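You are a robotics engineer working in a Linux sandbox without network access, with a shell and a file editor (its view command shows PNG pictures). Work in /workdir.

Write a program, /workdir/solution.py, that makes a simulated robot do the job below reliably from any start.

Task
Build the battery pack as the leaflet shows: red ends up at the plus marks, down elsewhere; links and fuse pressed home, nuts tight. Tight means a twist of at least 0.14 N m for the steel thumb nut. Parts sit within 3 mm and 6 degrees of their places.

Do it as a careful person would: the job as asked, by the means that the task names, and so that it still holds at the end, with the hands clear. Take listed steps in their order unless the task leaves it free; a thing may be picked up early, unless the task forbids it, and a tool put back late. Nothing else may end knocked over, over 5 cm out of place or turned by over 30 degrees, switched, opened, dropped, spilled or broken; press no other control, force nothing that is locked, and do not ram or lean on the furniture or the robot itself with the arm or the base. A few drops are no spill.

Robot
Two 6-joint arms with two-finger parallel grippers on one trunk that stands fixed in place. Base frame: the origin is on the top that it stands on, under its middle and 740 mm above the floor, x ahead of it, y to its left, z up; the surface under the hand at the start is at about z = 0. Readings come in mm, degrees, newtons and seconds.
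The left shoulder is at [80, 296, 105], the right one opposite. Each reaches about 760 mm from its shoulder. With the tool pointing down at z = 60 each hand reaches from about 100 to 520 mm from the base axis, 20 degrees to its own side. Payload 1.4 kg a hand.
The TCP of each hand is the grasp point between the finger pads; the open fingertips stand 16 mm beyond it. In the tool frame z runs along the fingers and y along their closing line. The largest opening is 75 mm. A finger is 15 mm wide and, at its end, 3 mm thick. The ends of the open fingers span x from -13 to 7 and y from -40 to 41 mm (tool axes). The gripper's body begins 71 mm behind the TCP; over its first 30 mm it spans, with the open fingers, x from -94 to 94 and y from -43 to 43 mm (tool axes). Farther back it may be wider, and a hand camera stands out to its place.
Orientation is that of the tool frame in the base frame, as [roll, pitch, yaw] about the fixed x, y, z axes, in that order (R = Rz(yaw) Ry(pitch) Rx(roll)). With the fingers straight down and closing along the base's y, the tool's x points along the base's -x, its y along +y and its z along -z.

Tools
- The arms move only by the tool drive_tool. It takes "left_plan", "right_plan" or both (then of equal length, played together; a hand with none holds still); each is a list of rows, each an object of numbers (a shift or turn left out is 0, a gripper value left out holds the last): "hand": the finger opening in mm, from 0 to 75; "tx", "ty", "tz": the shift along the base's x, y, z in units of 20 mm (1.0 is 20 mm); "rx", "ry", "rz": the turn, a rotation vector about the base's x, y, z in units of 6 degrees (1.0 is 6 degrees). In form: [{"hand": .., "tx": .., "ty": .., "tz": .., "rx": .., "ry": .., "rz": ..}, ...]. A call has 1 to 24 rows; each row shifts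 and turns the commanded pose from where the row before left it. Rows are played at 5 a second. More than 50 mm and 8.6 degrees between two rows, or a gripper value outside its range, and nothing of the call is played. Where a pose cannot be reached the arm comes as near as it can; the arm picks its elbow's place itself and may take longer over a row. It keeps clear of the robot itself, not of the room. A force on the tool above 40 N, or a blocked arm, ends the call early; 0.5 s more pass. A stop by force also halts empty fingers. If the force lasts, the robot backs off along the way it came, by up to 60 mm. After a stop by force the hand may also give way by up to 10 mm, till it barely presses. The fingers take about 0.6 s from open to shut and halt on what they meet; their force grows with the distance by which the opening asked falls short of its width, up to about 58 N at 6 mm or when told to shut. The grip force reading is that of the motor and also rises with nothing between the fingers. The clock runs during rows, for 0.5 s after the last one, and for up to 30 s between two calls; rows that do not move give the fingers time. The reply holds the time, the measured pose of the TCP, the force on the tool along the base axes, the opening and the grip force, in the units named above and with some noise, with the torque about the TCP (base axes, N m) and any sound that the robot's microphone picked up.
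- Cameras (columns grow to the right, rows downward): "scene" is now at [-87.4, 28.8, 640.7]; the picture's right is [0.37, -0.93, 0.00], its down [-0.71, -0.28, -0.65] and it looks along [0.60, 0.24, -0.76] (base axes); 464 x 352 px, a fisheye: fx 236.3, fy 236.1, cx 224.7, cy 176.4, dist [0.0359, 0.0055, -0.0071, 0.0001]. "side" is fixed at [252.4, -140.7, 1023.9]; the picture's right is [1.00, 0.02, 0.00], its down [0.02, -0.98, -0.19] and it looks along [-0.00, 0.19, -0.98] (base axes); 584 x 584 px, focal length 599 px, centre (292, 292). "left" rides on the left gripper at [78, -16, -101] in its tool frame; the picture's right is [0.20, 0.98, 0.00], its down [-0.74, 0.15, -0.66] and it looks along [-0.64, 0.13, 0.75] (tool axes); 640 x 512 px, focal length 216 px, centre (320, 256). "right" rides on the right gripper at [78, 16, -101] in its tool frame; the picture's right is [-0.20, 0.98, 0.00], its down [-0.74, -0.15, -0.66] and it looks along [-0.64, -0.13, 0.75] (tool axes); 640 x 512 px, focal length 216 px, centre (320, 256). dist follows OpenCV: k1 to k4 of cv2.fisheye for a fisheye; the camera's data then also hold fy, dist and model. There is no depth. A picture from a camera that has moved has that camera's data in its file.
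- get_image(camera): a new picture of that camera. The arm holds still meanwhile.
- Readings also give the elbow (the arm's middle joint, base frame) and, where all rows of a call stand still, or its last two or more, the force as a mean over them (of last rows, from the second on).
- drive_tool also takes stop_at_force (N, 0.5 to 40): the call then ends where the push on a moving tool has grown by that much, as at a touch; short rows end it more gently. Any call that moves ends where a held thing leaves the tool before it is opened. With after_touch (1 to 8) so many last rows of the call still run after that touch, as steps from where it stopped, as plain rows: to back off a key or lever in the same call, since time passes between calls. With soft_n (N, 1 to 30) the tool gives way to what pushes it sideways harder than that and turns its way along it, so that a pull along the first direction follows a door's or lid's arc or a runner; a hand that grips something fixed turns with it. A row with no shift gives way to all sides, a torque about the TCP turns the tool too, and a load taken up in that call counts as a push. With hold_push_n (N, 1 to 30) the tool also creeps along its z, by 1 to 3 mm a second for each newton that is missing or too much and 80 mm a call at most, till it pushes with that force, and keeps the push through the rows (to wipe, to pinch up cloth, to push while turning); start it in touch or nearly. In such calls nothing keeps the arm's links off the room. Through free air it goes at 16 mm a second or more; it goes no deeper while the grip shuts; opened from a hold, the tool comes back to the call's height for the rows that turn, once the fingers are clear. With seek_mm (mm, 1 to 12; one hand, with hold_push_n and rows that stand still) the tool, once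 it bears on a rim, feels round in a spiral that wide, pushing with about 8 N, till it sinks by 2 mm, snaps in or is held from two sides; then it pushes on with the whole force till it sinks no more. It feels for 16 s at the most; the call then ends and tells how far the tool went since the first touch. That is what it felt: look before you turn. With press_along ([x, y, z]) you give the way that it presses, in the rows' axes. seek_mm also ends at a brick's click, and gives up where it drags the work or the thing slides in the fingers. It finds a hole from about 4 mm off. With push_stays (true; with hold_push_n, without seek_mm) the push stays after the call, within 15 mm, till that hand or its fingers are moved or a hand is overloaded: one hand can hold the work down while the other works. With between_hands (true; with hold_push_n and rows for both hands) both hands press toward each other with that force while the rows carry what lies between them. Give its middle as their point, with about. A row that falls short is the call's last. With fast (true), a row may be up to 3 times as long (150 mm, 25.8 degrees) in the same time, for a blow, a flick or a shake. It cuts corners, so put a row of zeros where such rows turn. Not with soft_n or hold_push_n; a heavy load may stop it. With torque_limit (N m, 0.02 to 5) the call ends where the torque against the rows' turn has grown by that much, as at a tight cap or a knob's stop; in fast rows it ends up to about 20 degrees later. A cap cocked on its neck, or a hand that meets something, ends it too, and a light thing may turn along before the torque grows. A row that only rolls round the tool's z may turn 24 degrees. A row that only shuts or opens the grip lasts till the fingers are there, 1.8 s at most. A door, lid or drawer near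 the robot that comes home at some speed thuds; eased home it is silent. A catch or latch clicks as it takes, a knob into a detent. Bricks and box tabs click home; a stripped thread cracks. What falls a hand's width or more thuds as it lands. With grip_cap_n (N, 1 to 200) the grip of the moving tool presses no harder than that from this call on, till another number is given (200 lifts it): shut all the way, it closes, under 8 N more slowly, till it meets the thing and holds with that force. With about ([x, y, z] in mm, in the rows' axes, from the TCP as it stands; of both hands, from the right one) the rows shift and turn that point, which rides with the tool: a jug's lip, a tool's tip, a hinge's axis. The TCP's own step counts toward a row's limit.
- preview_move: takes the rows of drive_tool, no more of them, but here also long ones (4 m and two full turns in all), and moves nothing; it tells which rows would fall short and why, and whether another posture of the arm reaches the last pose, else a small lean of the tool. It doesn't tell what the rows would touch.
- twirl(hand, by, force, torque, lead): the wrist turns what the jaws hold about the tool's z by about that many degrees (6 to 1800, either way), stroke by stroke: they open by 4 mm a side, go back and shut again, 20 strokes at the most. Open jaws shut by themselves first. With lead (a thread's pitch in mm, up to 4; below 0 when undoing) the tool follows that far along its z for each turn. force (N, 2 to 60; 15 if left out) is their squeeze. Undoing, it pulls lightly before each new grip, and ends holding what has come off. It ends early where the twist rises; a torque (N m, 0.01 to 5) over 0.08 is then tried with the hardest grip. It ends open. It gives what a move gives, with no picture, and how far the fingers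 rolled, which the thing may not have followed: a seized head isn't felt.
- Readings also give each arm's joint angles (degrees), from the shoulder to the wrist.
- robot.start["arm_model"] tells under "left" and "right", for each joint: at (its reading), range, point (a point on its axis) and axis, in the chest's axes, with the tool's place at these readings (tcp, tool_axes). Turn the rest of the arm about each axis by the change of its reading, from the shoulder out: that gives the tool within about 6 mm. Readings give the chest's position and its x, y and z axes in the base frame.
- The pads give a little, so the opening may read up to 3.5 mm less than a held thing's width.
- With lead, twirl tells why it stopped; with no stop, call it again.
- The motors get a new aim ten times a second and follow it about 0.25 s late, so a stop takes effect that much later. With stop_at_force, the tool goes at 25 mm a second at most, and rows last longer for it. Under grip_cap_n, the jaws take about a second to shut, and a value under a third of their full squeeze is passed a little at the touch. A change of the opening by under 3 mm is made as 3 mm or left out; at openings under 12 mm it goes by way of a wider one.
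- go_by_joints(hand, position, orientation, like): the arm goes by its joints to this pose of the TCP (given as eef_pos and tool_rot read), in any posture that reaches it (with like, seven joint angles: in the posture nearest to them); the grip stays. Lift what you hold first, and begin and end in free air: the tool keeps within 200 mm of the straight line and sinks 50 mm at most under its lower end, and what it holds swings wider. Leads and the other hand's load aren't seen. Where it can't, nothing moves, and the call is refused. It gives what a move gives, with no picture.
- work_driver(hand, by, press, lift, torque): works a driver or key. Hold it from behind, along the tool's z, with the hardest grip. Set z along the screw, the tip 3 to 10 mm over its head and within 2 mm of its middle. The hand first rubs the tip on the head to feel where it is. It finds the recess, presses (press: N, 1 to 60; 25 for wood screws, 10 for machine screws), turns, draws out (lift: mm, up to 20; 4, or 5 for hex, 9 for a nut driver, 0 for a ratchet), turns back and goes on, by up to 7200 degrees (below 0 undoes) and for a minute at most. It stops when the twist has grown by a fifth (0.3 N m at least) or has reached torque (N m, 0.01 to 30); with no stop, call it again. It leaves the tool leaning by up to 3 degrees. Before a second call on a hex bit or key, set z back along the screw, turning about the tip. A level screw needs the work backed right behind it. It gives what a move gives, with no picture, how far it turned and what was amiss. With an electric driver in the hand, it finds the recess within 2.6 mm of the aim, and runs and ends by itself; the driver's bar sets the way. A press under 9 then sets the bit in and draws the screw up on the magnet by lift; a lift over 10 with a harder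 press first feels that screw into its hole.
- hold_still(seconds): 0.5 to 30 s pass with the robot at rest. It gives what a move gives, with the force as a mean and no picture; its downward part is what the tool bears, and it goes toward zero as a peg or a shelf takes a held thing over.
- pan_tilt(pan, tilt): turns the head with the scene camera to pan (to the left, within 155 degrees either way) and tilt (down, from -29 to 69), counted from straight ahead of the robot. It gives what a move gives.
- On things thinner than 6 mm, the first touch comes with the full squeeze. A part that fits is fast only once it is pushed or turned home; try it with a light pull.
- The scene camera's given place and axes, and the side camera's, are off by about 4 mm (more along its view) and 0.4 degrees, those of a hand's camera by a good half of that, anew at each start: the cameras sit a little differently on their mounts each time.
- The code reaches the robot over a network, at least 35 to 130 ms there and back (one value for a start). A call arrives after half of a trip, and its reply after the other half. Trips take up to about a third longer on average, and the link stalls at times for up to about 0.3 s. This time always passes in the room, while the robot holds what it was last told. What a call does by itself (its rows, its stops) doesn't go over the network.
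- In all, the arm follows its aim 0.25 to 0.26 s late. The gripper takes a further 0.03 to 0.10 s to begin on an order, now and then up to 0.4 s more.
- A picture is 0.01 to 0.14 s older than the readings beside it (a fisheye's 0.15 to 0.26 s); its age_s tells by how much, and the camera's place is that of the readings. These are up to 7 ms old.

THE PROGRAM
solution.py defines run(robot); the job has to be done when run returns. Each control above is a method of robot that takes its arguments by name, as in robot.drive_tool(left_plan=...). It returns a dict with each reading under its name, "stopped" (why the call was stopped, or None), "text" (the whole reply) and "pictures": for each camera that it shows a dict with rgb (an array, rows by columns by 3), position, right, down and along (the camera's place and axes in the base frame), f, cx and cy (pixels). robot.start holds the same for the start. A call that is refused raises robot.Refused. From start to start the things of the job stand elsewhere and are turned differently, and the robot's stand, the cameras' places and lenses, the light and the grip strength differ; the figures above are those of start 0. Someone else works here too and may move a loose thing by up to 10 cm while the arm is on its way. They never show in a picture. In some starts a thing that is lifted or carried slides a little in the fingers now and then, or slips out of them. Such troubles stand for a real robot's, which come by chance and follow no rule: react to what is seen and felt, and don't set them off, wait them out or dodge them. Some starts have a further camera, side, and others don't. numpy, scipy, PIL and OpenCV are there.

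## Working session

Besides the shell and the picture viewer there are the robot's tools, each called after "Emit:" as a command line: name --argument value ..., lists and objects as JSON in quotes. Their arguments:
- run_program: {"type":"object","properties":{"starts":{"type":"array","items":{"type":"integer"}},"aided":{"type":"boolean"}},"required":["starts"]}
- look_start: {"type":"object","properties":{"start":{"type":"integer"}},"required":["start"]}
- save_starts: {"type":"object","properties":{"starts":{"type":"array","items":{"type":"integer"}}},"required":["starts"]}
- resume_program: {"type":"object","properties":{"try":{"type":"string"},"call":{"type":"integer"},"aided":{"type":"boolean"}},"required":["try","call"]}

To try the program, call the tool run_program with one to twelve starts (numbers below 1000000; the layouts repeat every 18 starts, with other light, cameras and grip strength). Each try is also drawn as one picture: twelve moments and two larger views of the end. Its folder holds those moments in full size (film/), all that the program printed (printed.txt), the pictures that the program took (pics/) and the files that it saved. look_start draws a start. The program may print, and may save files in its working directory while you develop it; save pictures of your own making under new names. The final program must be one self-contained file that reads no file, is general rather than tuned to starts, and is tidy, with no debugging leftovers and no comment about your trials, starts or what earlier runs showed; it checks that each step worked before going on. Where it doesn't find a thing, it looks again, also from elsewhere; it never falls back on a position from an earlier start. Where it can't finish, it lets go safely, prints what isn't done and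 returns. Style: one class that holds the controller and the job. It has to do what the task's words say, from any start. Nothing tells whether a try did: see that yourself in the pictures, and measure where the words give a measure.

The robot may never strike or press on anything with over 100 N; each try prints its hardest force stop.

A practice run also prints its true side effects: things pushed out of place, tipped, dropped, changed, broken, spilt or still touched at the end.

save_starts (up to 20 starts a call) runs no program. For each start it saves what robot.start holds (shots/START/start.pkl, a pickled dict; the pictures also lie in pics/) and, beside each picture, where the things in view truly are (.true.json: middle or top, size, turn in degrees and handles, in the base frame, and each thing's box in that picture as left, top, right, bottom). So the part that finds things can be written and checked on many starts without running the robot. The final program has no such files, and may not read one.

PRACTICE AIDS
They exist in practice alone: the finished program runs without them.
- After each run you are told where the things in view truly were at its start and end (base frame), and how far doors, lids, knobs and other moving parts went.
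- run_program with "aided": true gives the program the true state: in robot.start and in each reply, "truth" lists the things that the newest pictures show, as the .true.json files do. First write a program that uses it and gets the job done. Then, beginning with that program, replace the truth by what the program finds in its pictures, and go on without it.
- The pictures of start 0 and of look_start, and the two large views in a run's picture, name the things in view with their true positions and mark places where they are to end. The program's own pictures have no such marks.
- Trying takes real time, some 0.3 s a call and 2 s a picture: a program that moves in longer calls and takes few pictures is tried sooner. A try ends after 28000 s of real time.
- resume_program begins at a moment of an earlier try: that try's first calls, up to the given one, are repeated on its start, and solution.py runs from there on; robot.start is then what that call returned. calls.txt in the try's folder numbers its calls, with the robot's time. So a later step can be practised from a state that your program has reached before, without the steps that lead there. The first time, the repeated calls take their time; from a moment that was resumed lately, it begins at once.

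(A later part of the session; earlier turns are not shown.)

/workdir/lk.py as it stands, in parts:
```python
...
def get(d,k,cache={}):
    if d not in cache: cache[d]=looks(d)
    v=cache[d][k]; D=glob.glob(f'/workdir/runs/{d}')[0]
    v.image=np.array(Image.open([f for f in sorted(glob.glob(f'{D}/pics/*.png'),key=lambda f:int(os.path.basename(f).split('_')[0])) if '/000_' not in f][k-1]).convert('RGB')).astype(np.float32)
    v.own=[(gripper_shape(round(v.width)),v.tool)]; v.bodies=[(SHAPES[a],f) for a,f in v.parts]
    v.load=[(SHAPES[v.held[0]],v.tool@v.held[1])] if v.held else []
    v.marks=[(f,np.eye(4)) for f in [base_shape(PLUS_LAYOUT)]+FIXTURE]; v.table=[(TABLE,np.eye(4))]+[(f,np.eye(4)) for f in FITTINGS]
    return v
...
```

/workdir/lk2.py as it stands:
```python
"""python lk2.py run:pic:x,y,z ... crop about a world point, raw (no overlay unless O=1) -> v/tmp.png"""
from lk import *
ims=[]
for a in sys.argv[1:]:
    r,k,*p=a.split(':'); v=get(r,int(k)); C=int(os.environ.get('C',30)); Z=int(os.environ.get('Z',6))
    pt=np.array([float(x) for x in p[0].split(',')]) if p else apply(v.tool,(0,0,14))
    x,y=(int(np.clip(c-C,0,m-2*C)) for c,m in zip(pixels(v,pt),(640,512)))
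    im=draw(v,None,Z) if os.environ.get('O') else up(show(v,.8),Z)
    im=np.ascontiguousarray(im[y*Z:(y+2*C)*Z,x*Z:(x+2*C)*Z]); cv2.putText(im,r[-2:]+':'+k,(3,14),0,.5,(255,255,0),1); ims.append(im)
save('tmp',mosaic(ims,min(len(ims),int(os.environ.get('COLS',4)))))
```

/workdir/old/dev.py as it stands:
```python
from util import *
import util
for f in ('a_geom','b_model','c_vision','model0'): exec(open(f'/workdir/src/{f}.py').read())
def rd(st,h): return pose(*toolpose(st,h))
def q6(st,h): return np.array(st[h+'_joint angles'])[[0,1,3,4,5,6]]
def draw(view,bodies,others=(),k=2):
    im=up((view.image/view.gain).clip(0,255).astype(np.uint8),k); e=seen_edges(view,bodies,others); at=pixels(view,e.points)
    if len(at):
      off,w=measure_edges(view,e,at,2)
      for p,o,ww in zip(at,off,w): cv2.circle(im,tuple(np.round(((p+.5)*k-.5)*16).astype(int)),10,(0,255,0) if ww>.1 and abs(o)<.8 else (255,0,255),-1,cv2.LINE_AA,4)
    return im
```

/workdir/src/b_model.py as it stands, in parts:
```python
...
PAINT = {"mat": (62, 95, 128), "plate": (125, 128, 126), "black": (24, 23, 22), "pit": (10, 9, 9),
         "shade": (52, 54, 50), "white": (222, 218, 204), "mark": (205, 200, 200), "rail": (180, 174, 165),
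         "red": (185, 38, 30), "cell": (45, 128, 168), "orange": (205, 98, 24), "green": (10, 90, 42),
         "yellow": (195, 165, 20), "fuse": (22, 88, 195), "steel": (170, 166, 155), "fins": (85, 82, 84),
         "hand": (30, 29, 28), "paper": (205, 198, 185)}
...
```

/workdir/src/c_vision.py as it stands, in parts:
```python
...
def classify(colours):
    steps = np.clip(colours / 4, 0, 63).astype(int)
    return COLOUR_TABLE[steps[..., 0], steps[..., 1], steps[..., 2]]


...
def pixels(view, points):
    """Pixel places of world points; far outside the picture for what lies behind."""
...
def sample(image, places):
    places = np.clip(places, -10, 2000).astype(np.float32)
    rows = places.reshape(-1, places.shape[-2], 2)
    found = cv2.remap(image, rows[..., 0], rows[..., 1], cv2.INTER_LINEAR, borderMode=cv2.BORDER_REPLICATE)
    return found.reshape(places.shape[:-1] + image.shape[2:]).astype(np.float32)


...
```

```bash
cd /workdir && sed -n '/^def views_of/,$p' src/c2_find.py | sed -n '17,140p'; grep -n "TWINS" src/*.py | head -4; sed -n '/^def board\|"board": /,+14p' src/b2_things.py | head -50
```

```text
    return chosen


def level_doubt(frame, across, height, tilt, heading):
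    """Covariance, in a body's own axes, of doubts that are given in the world's."""
    return carry_cover(doubt(across, across, height, tilt, tilt, heading), pose(rotation=frame[:3, :3]))


def laid_flat(kind, frame):
    """The pose made level, if the part is near to resting on a level surface; else None."""
    form = SHAPES[kind]
    for rest in LOOKS[kind].rests:
        up = rest[2, :3] * (np.sign(rest[2, :3] @ frame[2, :3]) if abs(rest[2, 2]) < 0.01 or kind == "spacer" else 1)
        if form.round.all() and abs(rest[2, 2]) < 0.01:
            up = unit(frame[2, :3] * (1, 1, 0))
        if np.abs(rest[2, :3]).max() > 0.99 and up @ frame[2, :3] > np.cos(np.radians(LOOKS[kind].slack)):
            middle, lean = apply(frame, middle_of(form)), np.cross(frame[:3, :3] @ up, UP)
            level = pose(middle, turn(unit(lean) * np.degrees(np.arcsin(np.linalg.norm(lean))))) @ pose(-middle) @ frame
            flat = set_down(form, level)[0]
            return flat if apart(flat, level)[0] < 5 else None
    return None


def fit_resting(kind, frame, views, others, spans, flat):
    """Fits a part that lies about to the views: flat on a level, or else in any pose."""
    form = SHAPES[kind]
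    cover = level_doubt(frame, 4, 0.15, 0.15, 8) if flat else doubt(4, 8)
    found = align(views, [(form, frame)], others, frame, cover, spans)
    found.flat, found.overlap = flat, overlap(kind, found.frame, views, others)
    found.merit = merit_of(kind, found.score, found.overlap) + (0.03 if flat else -0.08 * (kind in ("spacer", "nut")))
    return found


def likely_pose(kind, frame, cover, views, others, random):
    """The pose, within about this doubt, at which the views best show a part."""
    def scatter(count):
        return random.multivariate_normal(np.zeros(6), cover, count) * random.uniform(0.2, 2, (count, 1))

    if kind in ("nut", "spacer"):
        return best_shift(views[0], [(SHAPES[kind], frame)], others, frame, scatter(500) / 2, 1.5)
    screens = [body for body in others if body[0] is not TABLE and body[0] is not FIXTURE[0]]
    proofs = [evidence(view, screens, LOOKS[kind].paint) for view in views]
    for steps in (scatter(900), scatter(150) / 5):
        tries = frame @ untwist(steps)
        frame = tries[agreement(kind, proofs, tries, 1.0).argmax()]
    return frame


def refit(kind, frame, doubts, views, others, random, guesses=()):
    """Fits a part to views within the first doubt.

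    If it clearly fits better within one of the later, wider doubts, near one of the guessed poses or as one
    of its twins, that fit is taken.
    """
    def fit_from(middle, cover, start, handicap):
        spans = (4, 3, 2, 2) if start is None else (7, 5, 4, 3, 2, 2)
        fit = align(views, [(SHAPES[kind], middle)], others, middle, cover, spans, start, 12)
        fit.merit, fit.far = merit_of(kind, fit.score, overlap(kind, fit.frame, views, others)), handicap > 0
        fit.good = (fit.count >= 12 + 18 * (handicap > 0.08) and fit.score > 0.15
                    and fit.merit > max(0.37, 3.5 * handicap))
        fit.good = fit.good or fit.count > 200 and fit.score > 0.32 + handicap
        fit.absent = fit.count >= 35 and fit.merit < (0.12 if kind == "fuse" else 0.24)
        fit.rank = fit.merit + fit.good - handicap
        return fit

    fits = [fit_from(frame, doubts[0], None, 0)]
    for cover, handicap, enough in zip(doubts[1:], (0.08, 0.16), (0.9, 0.55)):
        if max(fit.merit for fit in fits) < enough:
            fits.append(fit_from(frame, cover, likely_pose(kind, frame, cover, views, others, random), handicap))
    if fits[0].merit < 0.75:
        fits += [fit_from(guess, doubts[1] / 8, None, 0.08) for guess in guesses]
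    best = max(fits[:2] + [fit for fit in fits[2:] if fit.good], key=lambda fit: fit.rank)
    twins = [fit_from(best.frame @ twin, doubt(0.7, 2), None, 0.12) for twin in TWINS.get(kind, []) if best.merit < 0.8]
    enough = best.merit + (0.25 if kind == "fuse" else 0.12)
    return max([best] + [fit for fit in twins if fit.good and fit.merit > enough], key=lambda fit: fit.merit)


def best_fit(kind, frames, views, others, spans, allowed):
    """The best of the fits from these poses, each also tried flat; None if there is none."""
    form, fits = SHAPES[kind], []
    for frame in frames:
        fits.append(fit_resting(kind, frame, views, others, spans, False))
        flat = laid_flat(kind, frame if np.abs(frame[2, :3]).max() > 0.9999 else fits[-1].frame)
        if flat is not None:
            fits.append(fit_resting(kind, flat, views, others, spans[1:], True))
    fits = [fit for fit in fits if fit.count > 25 and fit.overlap > 0.33 and allowed(apply(fit.frame, middle_of(form)))
            and -2.5 < clearance(apply(fit.frame, form.points)[None], np.zeros(len(form.points)), others)[0] < 9]
    return max(fits, key=lambda fit: fit.merit, default=None)


def search(kind, views, bodies, others, free, misgiving, wanted, random):
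    """Up to so many parts of a kind, beside the known bodies, that the views show.

    free tells where a part can be, and misgiving how much less a fit counts there.
    """
    proofs, form, found = [evidence(view, bodies, LOOKS[kind].paint) for view in views], SHAPES[kind], []

    def vacant(point):
        return free(point) and all(distance_to(form, apply(inverse(fit.frame), [point]))[0] > 3 for fit in found)

    for seed in itertools.islice(seeds(kind, proofs, vacant), wanted + 10):
        known = others + [(form, fit.frame) for fit in found]
        best = views_of(seed, min(35, np.max(form.most - form.least) / 2), views, known, 4)
        if len(best) < 2:
            continue
        near, fit = [proof for proof in proofs if id(proof.view) in map(id, best)], None
        if kind == "nut":
            fit = best_fit(kind, poses_by_edges(kind, seed, best[:3], known), best, known, (3, 2, 2), vacant)
        for flat in (True, False):
            if kind != "nut" and (fit is None or fit.merit < 0.85):
                frames = poses_by_paint(kind, seed, near, flat, random)
                frames = sorted(frames, key=lambda frame: -overlap(kind, frame, best[:3], known))[:2]
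                frames += [frame @ twin for frame in frames[:1] for twin in TWINS.get(kind, [])]
                other = best_fit(kind, frames, best, known, (5, 4, 3, 2, 2), vacant)
                fit = other if fit is None or other is not None and other.merit > fit.merit else fit
        if fit is not None and fit.merit > {"nut": 0.56, "spacer": 0.55}.get(kind, 0.45):
            fit.misgiving = misgiving(apply(fit.frame, middle_of(form))) + 0.11 * (kind == "spacer" and not fit.flat)
            fit.merit -= fit.misgiving
            found.append(fit)
        if sum(fit.merit > 0.7 for fit in found) >= wanted:
            break
    return sorted(found, key=lambda fit: -fit.merit)[:wanted]


src/c2_find.py:10:TWINS = {"link": [shift(z=5) @ spin(x=angle) @ shift(z=-5) for angle in (90, 180, 270)],
src/c2_find.py:356:    twins = [fit_from(best.frame @ twin, doubt(0.7, 2), None, 0.12) for twin in TWINS.get(kind, []) if best.merit < 0.8]
src/c2_find.py:396:                frames += [frame @ twin for frame in frames[:1] for twin in TWINS.get(kind, [])]
    "board": shape([box(20, 82, (0, 1.6), "green", 1), box(4, (FUSE_Y - 10, FUSE_Y + 10), (1.6, 9.6), "black"),
                    box((-1.5, 13.7), (41.6, 50.6), (1.6, 10.3), "yellow"),
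                    box(12.6, 14.6, (1.6, 13.6), "fins", edges=False)], 2),
    "nut": shape([rod(0, 0, 9.4, (5, 14), "steel"), rod(0, 0, 6, (0, 5), "steel"), spot(0, 0, 2.3, 14, "black")], 1.2),
    "fuse": shape([box(9.2, 2.7, (0, 11.1), "fuse"), box(2.3, 2.15, (-7.2, 0), "fuse"),
                   box(8.2, 0.5, (-7, 0), "steel", edges=False)], 1)}
# How a kind goes into its place: from what height it comes straight down, at what height above its place it
# meets the rim, how far below that it is surely inside, the pushes that seat it, and how far the tool may lean.
FITS = {"cell": SimpleNamespace(rise=72, entry=9.8, bite=1.8, pushes=(12, 20, 28), lean=36),
        "holder": SimpleNamespace(rise=40, entry=30.5, bite=1.8, pushes=(10, 18, 26), lean=36),
        "link": SimpleNamespace(rise=28, entry=7.5, bite=1.8, pushes=(21, 30, 30), lean=26),
        "spacer": SimpleNamespace(rise=32, entry=22.5, bite=1.8, pushes=(5, 12), lean=26),
        "board": SimpleNamespace(rise=24, entry=8.5, bite=1.8, pushes=(6, 12), lean=36),
        "nut": SimpleNamespace(rise=16, entry=6.9, bite=1.1, pushes=(5,), lean=16),
        "fuse": SimpleNamespace(rise=24, entry=7.2, bite=1.8, pushes=(21, 30, 30), lean=26)}
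NEEDED = {"cell": 8, "holder": 1, "link": 4, "spacer": 2, "board": 1, "nut": 2, "fuse": 1}


# ---------------------------------------------------------------- the gripper

TIP, FINGER_FRONT, OPEN = 16.0, 7.0, 74.0


def finger_back(z):
    return np.interp(z, [-58, -50, -36, -18, -5, 8, 13, 16], [-94, -75, -52, -34, -22.5, -10.8, -7, -3])


def finger_thickness(z):
    return np.interp(z, [-55, -30, -12, 16], [22, 15, 7.6, 2.8])
```

```bash
cd /workdir && sed -n 1,20p src/c2_find.py; grep -n "LEVELS" src/*.py; sed -n '1234,1262p' runs/039_start147/out.txt | cut -c1-150; sed -n '961,972p' runs/039_start150/out.txt | cut -c1-150; cat lk.py | head -30; cat t44.py
```

```text
# ---------------------------------------------------------------- finding parts

WORK_LOW, WORK_HIGH = np.array([-390.0, -560, 0]), np.array([300.0, 580, 125])
LEVELS = (0.0, PLATE_TOP, 18.0, 22.0)
SIDEWAYS, UPSIDE_DOWN, UPRIGHT = spin(x=90), spin(x=180), np.eye(4)
LEANING = [spin(x=52), spin(x=130), spin(y=28) @ SIDEWAYS, spin(y=-28) @ SIDEWAYS]
# Poses in which a part fills nearly the same room.
TWINS = {"link": [shift(z=5) @ spin(x=angle) @ shift(z=-5) for angle in (90, 180, 270)],
         "fuse": [shift(z=11.1) @ UPSIDE_DOWN], "board": [spin(z=180)]}


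def looks(paint, anchor, size, rests, slack):
    """How a kind is searched for: the paint, place and size of a telling blob, and its ways to lie.

    A part that seems within slack degrees of lying flat is also tried flat.
    """
    return SimpleNamespace(paint=paint, anchor=np.array(anchor, float), size=size, rests=rests, slack=slack)

src/c2_find.py:6:LEVELS = (0.0, PLATE_TOP, 18.0, 22.0)
src/c2_find.py:188:            for level in sorted(LEVELS, key=lambda level: abs(level - lowest))[:count]]
src/c_vision.py:309:FINGER_LEVELS = [-25, -18, -12, -5, 2, 8, 13, 16]
src/c_vision.py:320:            line = np.c_[np.interp(z, FINGER_LEVELS, x), side * (width / 2 + np.interp(z, FINGER_LEVELS, y)), z]
   FORCED DROP board [ 24.  17. 149.] w 0.0
Trying anew: the board is not in the right hand.
  look 447 r sure 0.94/120 [-0.1 -0.9 -0.0 0.0 0.0 0.3] tcp [-12.1 -9.1 189.5]
  look 448 r sure 0.87/183 [-0.7 -0.1 0.2 -0.0 0.1 0.1] tcp [-21.7 -12.0 181.1]
  look 449 r sure 0.94/299 [0.1 0.4 -0.8 0.0 -0.1 -0.2] tcp [-18.3 31.9 187.1]
   standing 3 WRONG board e0.08/505 o0.00 BAD [0.0 0.0 -0.1] 0.4deg 
 detect 3 views 7s 
   TRUE [([76, 23, 17], 180)] EST []
  look 450 l sure 0.88/355 [-1.1 -0.4 -1.0 0.1 -0.3 -0.0] tcp [-85.1 54.0 108.5]
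  look 451 l sure 0.89/193 [-0.1 0.5 -0.2 -0.0 -0.1 -0.1] tcp [69.2 86.3 109.1]
  look 452 l sure 0.90/281 [0.6 0.5 0.8 -0.2 -0.1 -0.0] tcp [28.9 -0.9 145.6]
  look 453 r sure 0.90/393 [0.1 0.1 -0.7 -0.1 0.1 -0.1] tcp [-13.9 -11.5 143.6]
  look 454 r sure 0.89/436 [-0.1 0.2 -0.3 0.1 0.1 -0.0] tcp [-72.4 24.2 106.8]
  look 455 r sure 0.92/385 [-0.1 -0.4 -0.7 -0.0 0.1 0.0] tcp [21.2 156.2 117.5]
  look 456 r sure 0.80/254 [-0.4 -0.5 -0.7 0.1 -0.0 -0.0] tcp [31.8 -133.8 108.1]
  look 457 r sure 0.72/338 [0.6 0.2 -0.7 -0.1 -0.1 0.1] tcp [121.0 -2.5 126.0]
 detect 11 views 7s 
   TRUE [([76, 23, 17], 180)] EST []
  look 458 l sure 0.81/99 [-0.1 0.4 -0.5 0.1 -0.1 -0.1] tcp [-141.6 341.6 107.8]
  look 459 l sure 0.82/249 [-0.6 0.4 -0.5 -0.1 -0.2 -0.0] tcp [-35.1 276.2 118.3]
  look 460 l sure 0.90/328 [0.4 -0.8 0.2 0.1 -0.1 -0.2] tcp [-48.6 180.3 118.8]
  look 461 l sure 0.78/96 [-0.5 0.1 -1.0 0.0 -0.2 0.0] tcp [147.5 221.3 156.4]
  look 462 l sure 0.88/71 [0.2 -0.9 -0.4 -0.0 0.0 0.0] tcp [122.9 210.9 137.8]
  look 463 l sure 0.89/390 [-0.3 0.3 -0.5 -0.0 -0.1 -0.2] tcp [-178.3 -6.3 114.8]
  look 464 l sure 0.89/342 [0.0 0.5 0.1 -0.2 -0.2 -0.1] tcp [-151.1 28.2 134.5]
  look 465 l sure 0.81/209 [0.1 1.3 0.2 -0.2 -0.0 -0.1] tcp [-58.4 291.1 122.3]
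  look 466 r sure 0.91/379 [0.1 -0.3 -0.0 0.2 0.2 0.0] tcp [-136.9 -41.1 111.9]
  look 467 r sure 0.65/378 [-0.6 -0.1 -0.5 0.1 -0.0 0.1] tcp [95.0 -8.2 135.4]
  look 468 r sure 0.71/343 [1.0 -0.3 -0.4 0.1 -0.1 -0.1] tcp [149.7 10.8 140.6]
   FORCED DROP board [-15.   0. 169.] w 0.0
Trying anew: the board is not in the right hand.
  look 355 r sure 0.91/251 [0.2 -0.8 -0.0 0.1 -0.1 0.2] tcp [-14.8 30.5 160.1]
  look 356 r sure 0.89/195 [-0.6 -0.1 -0.7 -0.0 -0.4 0.1] tcp [-14.2 38.7 152.4]
  look 357 r sure 0.95/211 [-0.6 -0.6 0.2 0.0 -0.2 0.0] tcp [-30.2 5.7 160.2]
   standing 3 WRONG board e0.03/395 o0.00 BAD [0.0 -0.0 0.0] 0.1deg 
 detect 3 views 0s 
   TRUE [([89, -9, 18], 176)] EST []
  look 358 l sure 0.93/583 [0.4 -0.4 -0.7 0.1 -0.0 0.1] tcp [-54.0 19.1 122.5]
  look 359 l sure 0.93/537 [-0.9 0.5 -0.5 0.0 -0.1 -0.1] tcp [-109.1 -4.0 133.4]
  look 360 l sure 0.82/354 [-0.9 -0.7 -0.4 0.1 -0.0 0.1] tcp [66.2 49.6 134.5]
  look 361 r sure 0.87/484 [-0.2 0.4 0.1 -0.0 -0.1 -0.0] tcp [-77.0 17.1 121.1]
"""python lk.py run_dir pic pic ... : crops of looks with model overlay -> v/tmp.png"""
from dev import *
import sys
def looks(d):
    out={}
    f=open(glob.glob(f'/workdir/runs/{d}')[0]+'/looks.pkl','rb')
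    while True:
        try: v=pickle.load(f)
        except EOFError: return out
        out[v.pic]=v
def get(d,k,cache={}):
    if d not in cache: cache[d]=looks(d)
    v=cache[d][k]; D=glob.glob(f'/workdir/runs/{d}')[0]
    v.image=np.array(Image.open([f for f in sorted(glob.glob(f'{D}/pics/*.png'),key=lambda f:int(os.path.basename(f).split('_')[0])) if '/000_' not in f][k-1]).convert('RGB')).astype(np.float32)
    v.own=[(gripper_shape(round(v.width)),v.tool)]; v.bodies=[(SHAPES[a],f) for a,f in v.parts]
    v.load=[(SHAPES[v.held[0]],v.tool@v.held[1])] if v.held else []
    v.marks=[(f,np.eye(4)) for f in [base_shape(PLUS_LAYOUT)]+FIXTURE]; v.table=[(TABLE,np.eye(4))]+[(f,np.eye(4)) for f in FITTINGS]
    return v
def draw(v,crop=None,k=2):
    im=up(show(v,.8),k); e=seen_edges(v,v.marks+v.bodies+v.load,v.table)
    for p in pixels(v,e.points): cv2.circle(im,(int((p[0]+.5)*k),int((p[1]+.5)*k)),1,(0,255,0),-1)
    if crop:
        c=pixels(v,apply(v.tool,(0,0,18))); x,y=(int(np.clip(a-crop,0,m-2*crop)*k) for a,m in zip(c,(640,512))); im=im[y:y+2*crop*k,x:x+2*crop*k]
    im=np.ascontiguousarray(im); cv2.putText(im,str(v.pic),(3,14),0,.5,(255,255,0),1); return im
if __name__=='__main__':
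    crop=int(os.environ.get('C',100)); k=int(os.environ.get('Z',2))
    ims=[draw(get(sys.argv[1],int(a)),crop,k) for a in sys.argv[2:]]
    save('tmp',mosaic(ims,min(len(ims),int(os.environ.get('COLS',3)))))
"""dry: turn the holder over from the first link checkpoint of runs"""
from dry import *
from ck import ck
import re
for run in sys.argv[1:]:
    m=re.search(r'== call (\d+) t=\d+ link',open(f'runs/{run}/out.txt').read())
    b=ck(run,int(m[1])); b.robot=Dry(b); b.note(b.robot.reply()); b.barred=[]
    h=next(p for p in b.parts if p.kind=='holder'); b.unassign(h); h.frame=h.frame@shift(z=8.2)@UPSIDE_DOWN
    b.stages=b.stages[2:3]
    print(run,int(run.split('start')[1])%18,end=' '); t=time.process_time()
    try: b.assemble()
    except Skip: print('SKIP')
    print('   cpu %.0f'%(time.process_time()-t))
```

```bash
cd /workdir && C=160 Z=1 COLS=4 python lk2.py 039_start147:447:76,23,17 039_start147:451:76,23,17 039_start147:452:76,23,17 039_start147:457:76,23,17 039_start150:358:89,-9,18 039_start150:360:89,-9,18 039_start150:362:89,-9,18 039_start150:364:89,-9,18; cat dry.py
```

```text
"""dry run without physics/pictures: checks control flow, plans and routes. python dry.py n.."""
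from dev import *
import core,sys
class Dry:
    Refused=KeyboardInterrupt
    def __init__(s,b): s.b=b; s.T={h:b.arms[h].read.copy() for h in HANDS}; s.w={h:75. for h in HANDS}; s.t=0; s.grip=0; s.frame=None; s.calls=0
    def reply(s,text='',stopped=None):
        r=dict(text=text,stopped=stopped,time=s.t); s.calls+=1
        for h in HANDS: r.update({h+'_eef_pos':s.T[h][:3,3].tolist(),h+'_tool_rot':Rotation.from_matrix(s.T[h][:3,:3]).as_euler('xyz',degrees=True).tolist(),h+'_width':s.w[h],h+'_ft_force':[0,0,0],h+'_torque':[0,0,0],h+'_finger_force':0})
        return r
    def drive_tool(s,left_plan=None,right_plan=None,**k):
        text=''
        for h,plan in zip(HANDS,(left_plan,right_plan)):
            if not plan: continue
            assert 1<=len(plan)<=24
            for r in plan:
                d=np.array([r.get(a,0) for a in('tx','ty','tz','rx','ry','rz')])*np.repeat([20,6],3); assert np.linalg.norm(d[:3])<=50 and np.linalg.norm(d[3:])<=8.6
                s.T[h]=pose(s.T[h][:3,3]+d[:3],turn(d[3:])@s.T[h][:3,:3]); s.t+=.2
                if 'hand' in r: assert 0<=r['hand']<=75; s.w[h]=r['hand'] or s.grip-1
            if 'hold_push_n' in k and 'seek_mm' not in k and s.b.arms[h].part:
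                s.T[h][:3,3]+=np.array(k['press_along'])*s.b.load_miss(h,s.frame)[2]; text='heard: snap'*(s.b.arms[h].part.kind in LATCHED)
        s.turn=getattr(s,'turn',0)+('torque_limit' in k)*len(left_plan or right_plan)*7.5; s.t+=.6; stop='the torque grew' if 'torque_limit' in k and s.turn>2600 else None
        if stop and k['torque_limit']>.2: s.turn=0
        return s.reply(text,stop)
    def twirl(s,**k): return s.reply('','tight')
def look(self,hand):
    t=self.tool(hand); self.robot.t+=.3; return SimpleNamespace(hand=hand,tool=t,own=self.hand_bodies(hand),frame=t@self.arms[hand].mount,sure=True)
PackBuilder.look=look
core.refit=lambda kind,frame,*a: SimpleNamespace(frame=frame,count=50,merit=.9,score=.9,cover=doubt(.1,.1),good=True,far=False,absent=False)
_ci=PackBuilder.close_in; _fi=PackBuilder.fit_in
def close_in(self,hand,part,grip,*a): self.robot.grip=grip.width; return _ci(self,hand,part,grip,*a)
def fit_in(self,m): self.robot.frame=m.goal.frame; return _fi(self,m)
PackBuilder.close_in=close_in; PackBuilder.fit_in=fit_in
_pl=PackBuilder.plan
def plan(self,*a):
    m=_pl(self,*a)
    print('NONE' if m is None else '%s%s%d(%.0f)'%(m.hand[0].upper(),{'pick':'p','hand_over':'x','put_down':'v','fit_in':'>'}[m.act.__name__],np.degrees(np.arccos(np.clip(-m.tool[2,2],-1,1)))*np.sign(-m.tool[2,0]+1e-3),m.cost),end=' '); return m
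PackBuilder.plan=plan
class Skip(Exception): pass
def find_again(self,part,goals): raise Skip()
PackBuilder.find_again=find_again
if __name__=='__main__':
  for n in map(int,sys.argv[1:]):
    b=loaded(n); b.views=b.fingers=None; b.parts,b.leaflet=pickle.load(open(f'v/parts{n}.pkl','rb')); b.robot=Dry(b); t=time.time()
    for p in b.parts: p.regrips=0; p.misjudged=False; p.rechecked=False; p.form=SHAPES[p.kind]
    for h in HANDS: b.arms[h].nudge=None; b.robot.T[h]=chain(h,PARKED)[0]
    b.note(b.robot.reply()); stages=b.leaflet_steps()
    for st in stages:
        b.stages=[st]
        if os.environ.get('K') and st.kind not in os.environ['K']:
            for g,p in zip(st.goals,[p for p in b.parts if p.kind==st.kind and p.place is None]): p.frame=g.frame; p.place=g; g.part=p
            continue
        try: b.assemble()
        except Skip:
            for g in st.goals:
                if g.part is None:
                    p=next(p for p in b.parts if p.kind==st.kind and p.place is None); p.frame=g.frame; p.place=g; g.part=p; p.hand=None
            for h in HANDS: b.arms[h].part=None
    print(n,'sim %.0f calls %d cpu %.0f'%(b.robot.t,b.robot.calls,time.time()-t))
```

View /workdir/v/tmp.png

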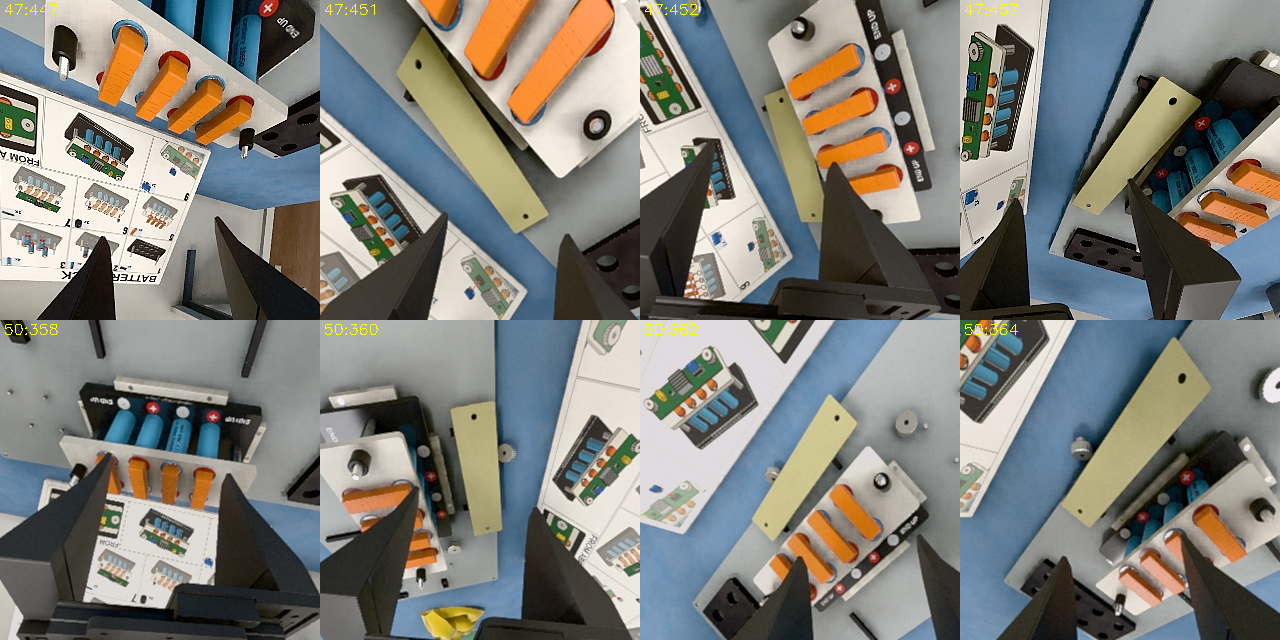

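```bash
cd /workdir && sed -n '/^PAINT/,/^def /p' src/b_model.py | head -30; sed -n '/^def classify/,/^def [a-bd-z]/p' src/*.py | head -40; sed -n '/^def seen_edges/,/^def best_shift/p' src/c_vision.py | head -120
```

```text
PAINT = {"mat": (62, 95, 128), "plate": (125, 128, 126), "black": (24, 23, 22), "pit": (10, 9, 9),
         "shade": (52, 54, 50), "white": (222, 218, 204), "mark": (205, 200, 200), "rail": (180, 174, 165),
         "red": (185, 38, 30), "cell": (45, 128, 168), "orange": (205, 98, 24), "green": (10, 90, 42),
         "yellow": (195, 165, 20), "fuse": (22, 88, 195), "steel": (170, 166, 155), "fins": (85, 82, 84),
         "hand": (30, 29, 28), "paper": (205, 198, 185)}
PALETTE = np.array(list(PAINT.values()), float)
CODE = {name: k for k, name in enumerate(PAINT)}


def box(x, y, z, paint, corner=0.0, edges=True):
def classify(colours):
    steps = np.clip(colours / 4, 0, 63).astype(int)
    return COLOUR_TABLE[steps[..., 0], steps[..., 1], steps[..., 2]]


def make_view(picture, frame):
def seen_edges(view, bodies, others):
    """The edges of the bodies that the view should show, with the paints on both sides."""
    eye = view.frame[:3, 3]
    found = [body_edges(form, frame, eye) for form, frame in bodies]
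    points, along, own = (np.concatenate(column) for column in zip(*found))
    body = np.concatenate([np.full(len(f[0]), k) for k, f in enumerate(found)])
    at = pixels(view, points)
    run = pixels(view, points + 0.2 * along) - at
    length = np.linalg.norm(run, axis=1) * 5 * np.linalg.norm(points - eye, axis=1) / view.f
    keep = in_picture(view, at, 5) & (length > 0.15)
    points, at, run, body, own = (x[keep] for x in (points, at, run, body, own))
    normal = unit(run[:, ::-1] * (1, -1))
    everything = list(bodies) + list(others) + view.own
    steps = np.array([0.0, -1.0, 1.0, -2.5, 2.5])
    reach, paint, which = (x.reshape(5, -1) for x in trace(
        everything, eye, rays_of(view, at + steps[:, None, None] * normal).reshape(-1, 3)))
    depth = np.linalg.norm(points - eye, axis=1)
    hand = which >= len(bodies) + len(others)
    keep = (reach[0] > depth - 0.6) & (paint[1] != paint[2]) & ~(hand & (reach < depth + 3)).any(0)
    keep &= (reach[1:3] > depth - 12).all(0) & (which[1:3] == body).any(0)
    keep &= np.linalg.norm(PALETTE[paint[2]] - PALETTE[paint[1]], axis=1) > 30
    clean = (paint[1] == paint[3]) & (paint[2] == paint[4])
    facing = np.where((which[1] == body) & ((paint[1] == own) | (paint[2] != own) | (which[2] != body)), 1, -1)
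    return SimpleNamespace(points=points[keep], normal=normal[keep], before=paint[1][keep], after=paint[2][keep],
                           clean=clean[keep], facing=facing[keep])


def edge_strength(image, view, edges, at, gap):
    """How like the expected change of paint the picture is across these places: 0 to 1."""
    before, after = (sample(image, at + s * gap * edges.normal) / view.gain for s in (-1, 1))
    want = PALETTE[edges.after] - PALETTE[edges.before]
    change = after - before
    share = (change * want).sum(-1) / (want ** 2).sum(-1)
    agreement = share * np.linalg.norm(want, axis=-1) / (np.linalg.norm(change, axis=-1) + 4)
    return np.clip(2 * share, 0, 1) * np.clip(agreement, 0, 1) ** 2


def measure_edges(view, edges, at, span):
    """Offsets in pixels from these places to the edges in the picture, and their weights.

    A vivid paint is known by its hue, whatever lies beside it; steel mirrors its surroundings, so
    any contrast counts there; elsewhere the colour has to change as the two paints say.
    """
    steps = np.arange(-span - 1.5, span + 1.6, 0.5)
    line = at[:, None] + steps[:, None] * edges.normal[:, None]
    beside = 0.7 * edges.normal[:, None, ::-1] * (1, -1)
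    colours = (sample(view.image, line + beside) + sample(view.image, line - beside)) / (2 * view.gain)
    want = PALETTE[edges.after] - PALETTE[edges.before]
    size = np.linalg.norm(want, axis=1)[:, None]
    change = (colours[:, 4:] + colours[:, 3:-1] - colours[:, 1:-3] - colours[:, :-4]) / 2
    wide = colours[:, 6:] - colours[:, :-6]
    slope = np.einsum("nkc,nc->nk", change, want) / size ** 2
    likeness = np.clip(np.einsum("nkc,nc->nk", wide, want) / size / (np.linalg.norm(wide, axis=2) + 4), 0, 1) ** 2
    own = np.where(edges.facing > 0, edges.before, edges.after)
    vivid = np.isin(own, VIVID)
    shiny = (own == CODE["steel"]) & (edges.before + edges.after - own != CODE["black"])
    if vivid.any() or shiny.any():
        inside = (classify(colours) == own[:, None]).astype(float)
        drop = (inside[:, :-6] + inside[:, 1:-5] - inside[:, 6:] - inside[:, 5:-1]) * edges.facing[:, None]
        likeness[vivid], likeness[shiny] = np.clip(drop[vivid], 0.6 * likeness[vivid] ** 2, 1), 0.45
        slope[vivid | shiny] = np.linalg.norm(change[vivid | shiny], axis=2) / 110
    inner = slope[:, 1:-1]
    peak = (inner >= slope[:, :-2]) & (inner > slope[:, 2:])
    nearness = np.exp(-0.5 * (steps[3:-3] / (0.8 * span)) ** 2)
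    merit = peak * np.sqrt(np.clip(inner, 0, 0.8)) * likeness * nearness
    best, row = merit.argmax(1), np.arange(len(at))
    weight = (merit[row, best] > 0) * np.clip(4 * inner[row, best] - 0.3, 0, 1) * likeness[row, best]
    # The lens blurs light, not picture values: the edge itself is placed in linear light.
    window = colours[row[:, None], np.clip(best[:, None] + np.arange(-1, 8), 0, len(steps) - 1)]
    light = (np.maximum(window, 0) / 100) ** GAMMA
    rise = np.diff(np.einsum("nkc,nc->nk", light, light[:, -2] - light[:, 1]), axis=1)
    rise = np.maximum(rise - 0.3 * rise.max(1, keepdims=True), 0) + 1e-9
    offset = steps[3:-3][best] + rise @ np.arange(-1.75, 2, 0.5) / rise.sum(1)
    return offset, weight * np.clip(size[:, 0] / 90, 0.3, 1) * np.where(edges.clean, 1, 0.3)


def steady_gain(gain, earlier):
    """A picture's colour gain with the cast that its camera usually has."""
    cast = np.median([other / other[1] for other in earlier], axis=0)
    return cast * np.mean(gain / cast)


def balance(view, edges):
    """Sets the picture's colour gain from the plate beside its edges."""
    at = pixels(view, edges.points)
    found = [sample(view.image, at[side == CODE["plate"]] + 4 * s * edges.normal[side == CODE["plate"]])
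             for s, side in ((-1, edges.before), (1, edges.after)) if (side == CODE["plate"]).sum() > 15]
    if found:
        view.gain = np.maximum(np.percentile(np.vstack(found), 60, axis=0) / PAINT["plate"], 0.2)


def edge_slopes(view, edges, points, frame):
    """How far each edge moves across itself, in pixels, per mm and degree that the frame moves."""
    at = pixels(view, points)
    push = np.stack([((pixels(view, points + 0.1 * frame[:3, k]) - at) * edges.normal).sum(1) * 10
                     for k in range(3)], 1)
    return at, np.hstack([push, np.radians(np.cross(apply(inverse(frame), points), push))])


def align(views, bodies, others, frame, cover, spans, start=None, worth=np.inf):
    """Moves a frame that carries the bodies until their edges lie on those in the views.

    The covariance gives the doubt in the frame's six freedoms, in its own axes. Blur may also swell
    or shrink the bodies a little, and a view's edges count for worth independent ones at the most.
    The result holds the new frame, its covariance and the share of the expected edges that was found.
    """
    prior = np.eye(7) / 0.5 ** 2
    prior[:6, :6] = inverse(cover)
    now, known, score, count = frame if start is None else start, prior, 0.0, 0
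    for span in spans:
        carry = now @ inverse(frame)
        placed = [(form, carry @ place) for form, place in bodies]
        rows = []
        for view in views:
            edges = seen_edges(view, placed, others)
            if len(edges.points):
                at, slopes = edge_slopes(view, edges, edges.points, now)
                offset, weight = measure_edges(view, edges, at, span)
                rows.append((np.c_[slopes, edges.facing], offset, weight, weight / (1 + weight.sum() / worth),
                             np.where(edges.clean, 1, 0.3)))
```

```bash
cd /workdir && sed -n '1,/^def make_view/p' src/c_vision.py | head -50; sed -n '/^def box/,/^def distance_to/p' src/b_model.py | head -70; cat > /tmp/x.py <<'E'
import sys; sys.path.insert(0,'/workdir')
from lk import *
for r,ks,p in (('039_start147',(451,457),(76,23,23)),('039_start150',(360,362,364),(89,-9,24))):
    for k in ks:
        v=get(r,k); c=sample(v.image,pixels(v,np.array(p)+np.random.normal(size=(40,3))*(2,6,0)))/v.gain
        print(r,k,np.median(c,0).round(),[list(PAINT)[i] if i<len(PAINT) else i for i in set(classify(c))])
E
python /tmp/x.py
```

```text
# ---------------------------------------------------------------- pictures

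GAMMA = 2.2
VIVID = [CODE[name] for name in ("red", "cell", "orange", "green", "yellow", "fuse")]


def colour_table():
    """The paint that each colour stands for, in steps of 4; -1 where it stands for none."""
    colours = np.stack(np.meshgrid(*[np.arange(2, 256, 4, dtype=np.float32) / 255] * 3, indexing="ij"), -1)
    hue, purity, value = cv2.cvtColor(colours.reshape(-1, 1, 3), cv2.COLOR_RGB2HSV).reshape(-1, 3).T

    def tint(low, high, least_purity, least_value):
        return ((hue - low) % 360 < high - low) & (purity > least_purity) & (value > least_value)

    rules = {"black": (value < 0.19) & (purity * value < 0.03 + 0.2 * value) | (value < 0.15) & (hue > 175),
             "red": tint(-15, 14, 0.35, 0.24),
             "orange": tint(14, 37, 0.42, 0.26), "yellow": tint(37, 70, 0.5, 0.25), "green": tint(110, 175, 0.4, 0.12),
             "fuse": tint(209, 240, 0.69, 0.4) | tint(214, 240, 0.45, 0.58) | tint(215, 245, 0.72, 0.12),
             "cell": tint(185, 203.5, 0.56, 0.24),
             "mat": tint(180, 240, 0.27, 0), "white": (purity < 0.27) & (value > 0.71), "plate": purity < 0.27}
    return np.select(list(rules.values()), [CODE[name] for name in rules], -1).astype(np.int8).reshape(64, 64, 64)


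COLOUR_TABLE = colour_table()


def classify(colours):
    steps = np.clip(colours / 4, 0, 63).astype(int)
    return COLOUR_TABLE[steps[..., 0], steps[..., 1], steps[..., 2]]


def make_view(picture, frame):
def box(x, y, z, paint, corner=0.0, edges=True):
    """A block; each of x, y, z is a range, or one number for a range about zero."""
    spans = np.array([(-s, s) if np.isscalar(s) else s for s in (x, y, z)], float)
    return SimpleNamespace(low=spans[:, 0], high=spans[:, 1], round=False, paint=paint,
                           corner=corner, edges=edges)


def rod(x, y, radius, z, paint, edges=True):
    solid = box((x - radius, x + radius), (y - radius, y + radius), z, paint, edges=edges)
    solid.round = True
    return solid


def spot(x, y, radius, z, paint):
    """A round mark or hole on a top or bottom face."""
    return rod(x, y, radius, (z, z + 0.02), paint)


def patch(x, y, z, paint):
    """A square mark or slot on a top or bottom face."""
    return box(x, y, (z, z + 0.02), paint)


def outline(solid, step):
    """Points on the edges of a solid and the edges' directions there."""
    low, high = solid.low, solid.high
    flat = high[2] - low[2] < 0.1
    points, along = [], []
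    if solid.round:
        radius = (high[0] - low[0]) / 2
        a = np.linspace(0, 2 * np.pi, max(12, int(2 * np.pi * radius / step)), endpoint=False)
        for z in (high[2],) if flat else (low[2], high[2]):
            points.append(np.c_[low[0] + radius * (1 + np.cos(a)), low[1] + radius * (1 + np.sin(a)), 0 * a + z])
            along.append(np.c_[-np.sin(a), np.cos(a), 0 * a])
        return np.vstack(points), np.vstack(along)
    for axis in range(2 if flat or solid.corner > 1 else 3):
        trim = solid.corner + 0.8
        length = high[axis] - low[axis] - 2 * trim
        if length < 0:
            continue
        count = int(length / max(step, length / 45)) + 1
        i, j = (axis + 1) % 3, (axis + 2) % 3
        for u, v in itertools.product((low[i], high[i]), (low[j], high[j])):
            line = np.zeros((count, 3))
            line[:, axis], line[:, i], line[:, j] = low[axis] + trim + length * (np.arange(count) + 0.5) / count, u, v
            if not flat or line[0, 2] == high[2]:
                points.append(line)
                along.append(np.tile(np.eye(3)[axis], (count, 1)))
    return np.vstack(points + [np.zeros((0, 3))]), np.vstack(along + [np.zeros((0, 3))])


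def shape(solids, step=2.0):
    """Solids packed into arrays, with the points of their edges."""
    low, high = np.array([s.low for s in solids]), np.array([s.high for s in solids])
    drawn = [(k, *outline(s, step)) for k, s in enumerate(solids) if s.edges]
    drawn.append((0, np.zeros((0, 3)), np.zeros((0, 3))))
    return SimpleNamespace(
        solids=solids, low=low, high=high, step=step, round=np.array([s.round for s in solids]),
        paint=np.array([CODE[s.paint] for s in solids]), bulky=high[:, 2] - low[:, 2] > 0.1,
        least=low.min(0), most=high.max(0), owner=np.concatenate([np.full(len(p), k) for k, p, _ in drawn]),
        points=np.vstack([p for _, p, _ in drawn]), along=np.vstack([a for _, _, a in drawn]))


def distance_to(form, points):
039_start147 451 [182. 172. 113.] ['paper']
039_start147 457 [164. 154. 104.] ['paper']
039_start150 360 [162. 154. 103.] ['paper']
039_start150 362 [195. 184. 124.] ['paper']
039_start150 364 [168. 158. 106.] ['paper']
```

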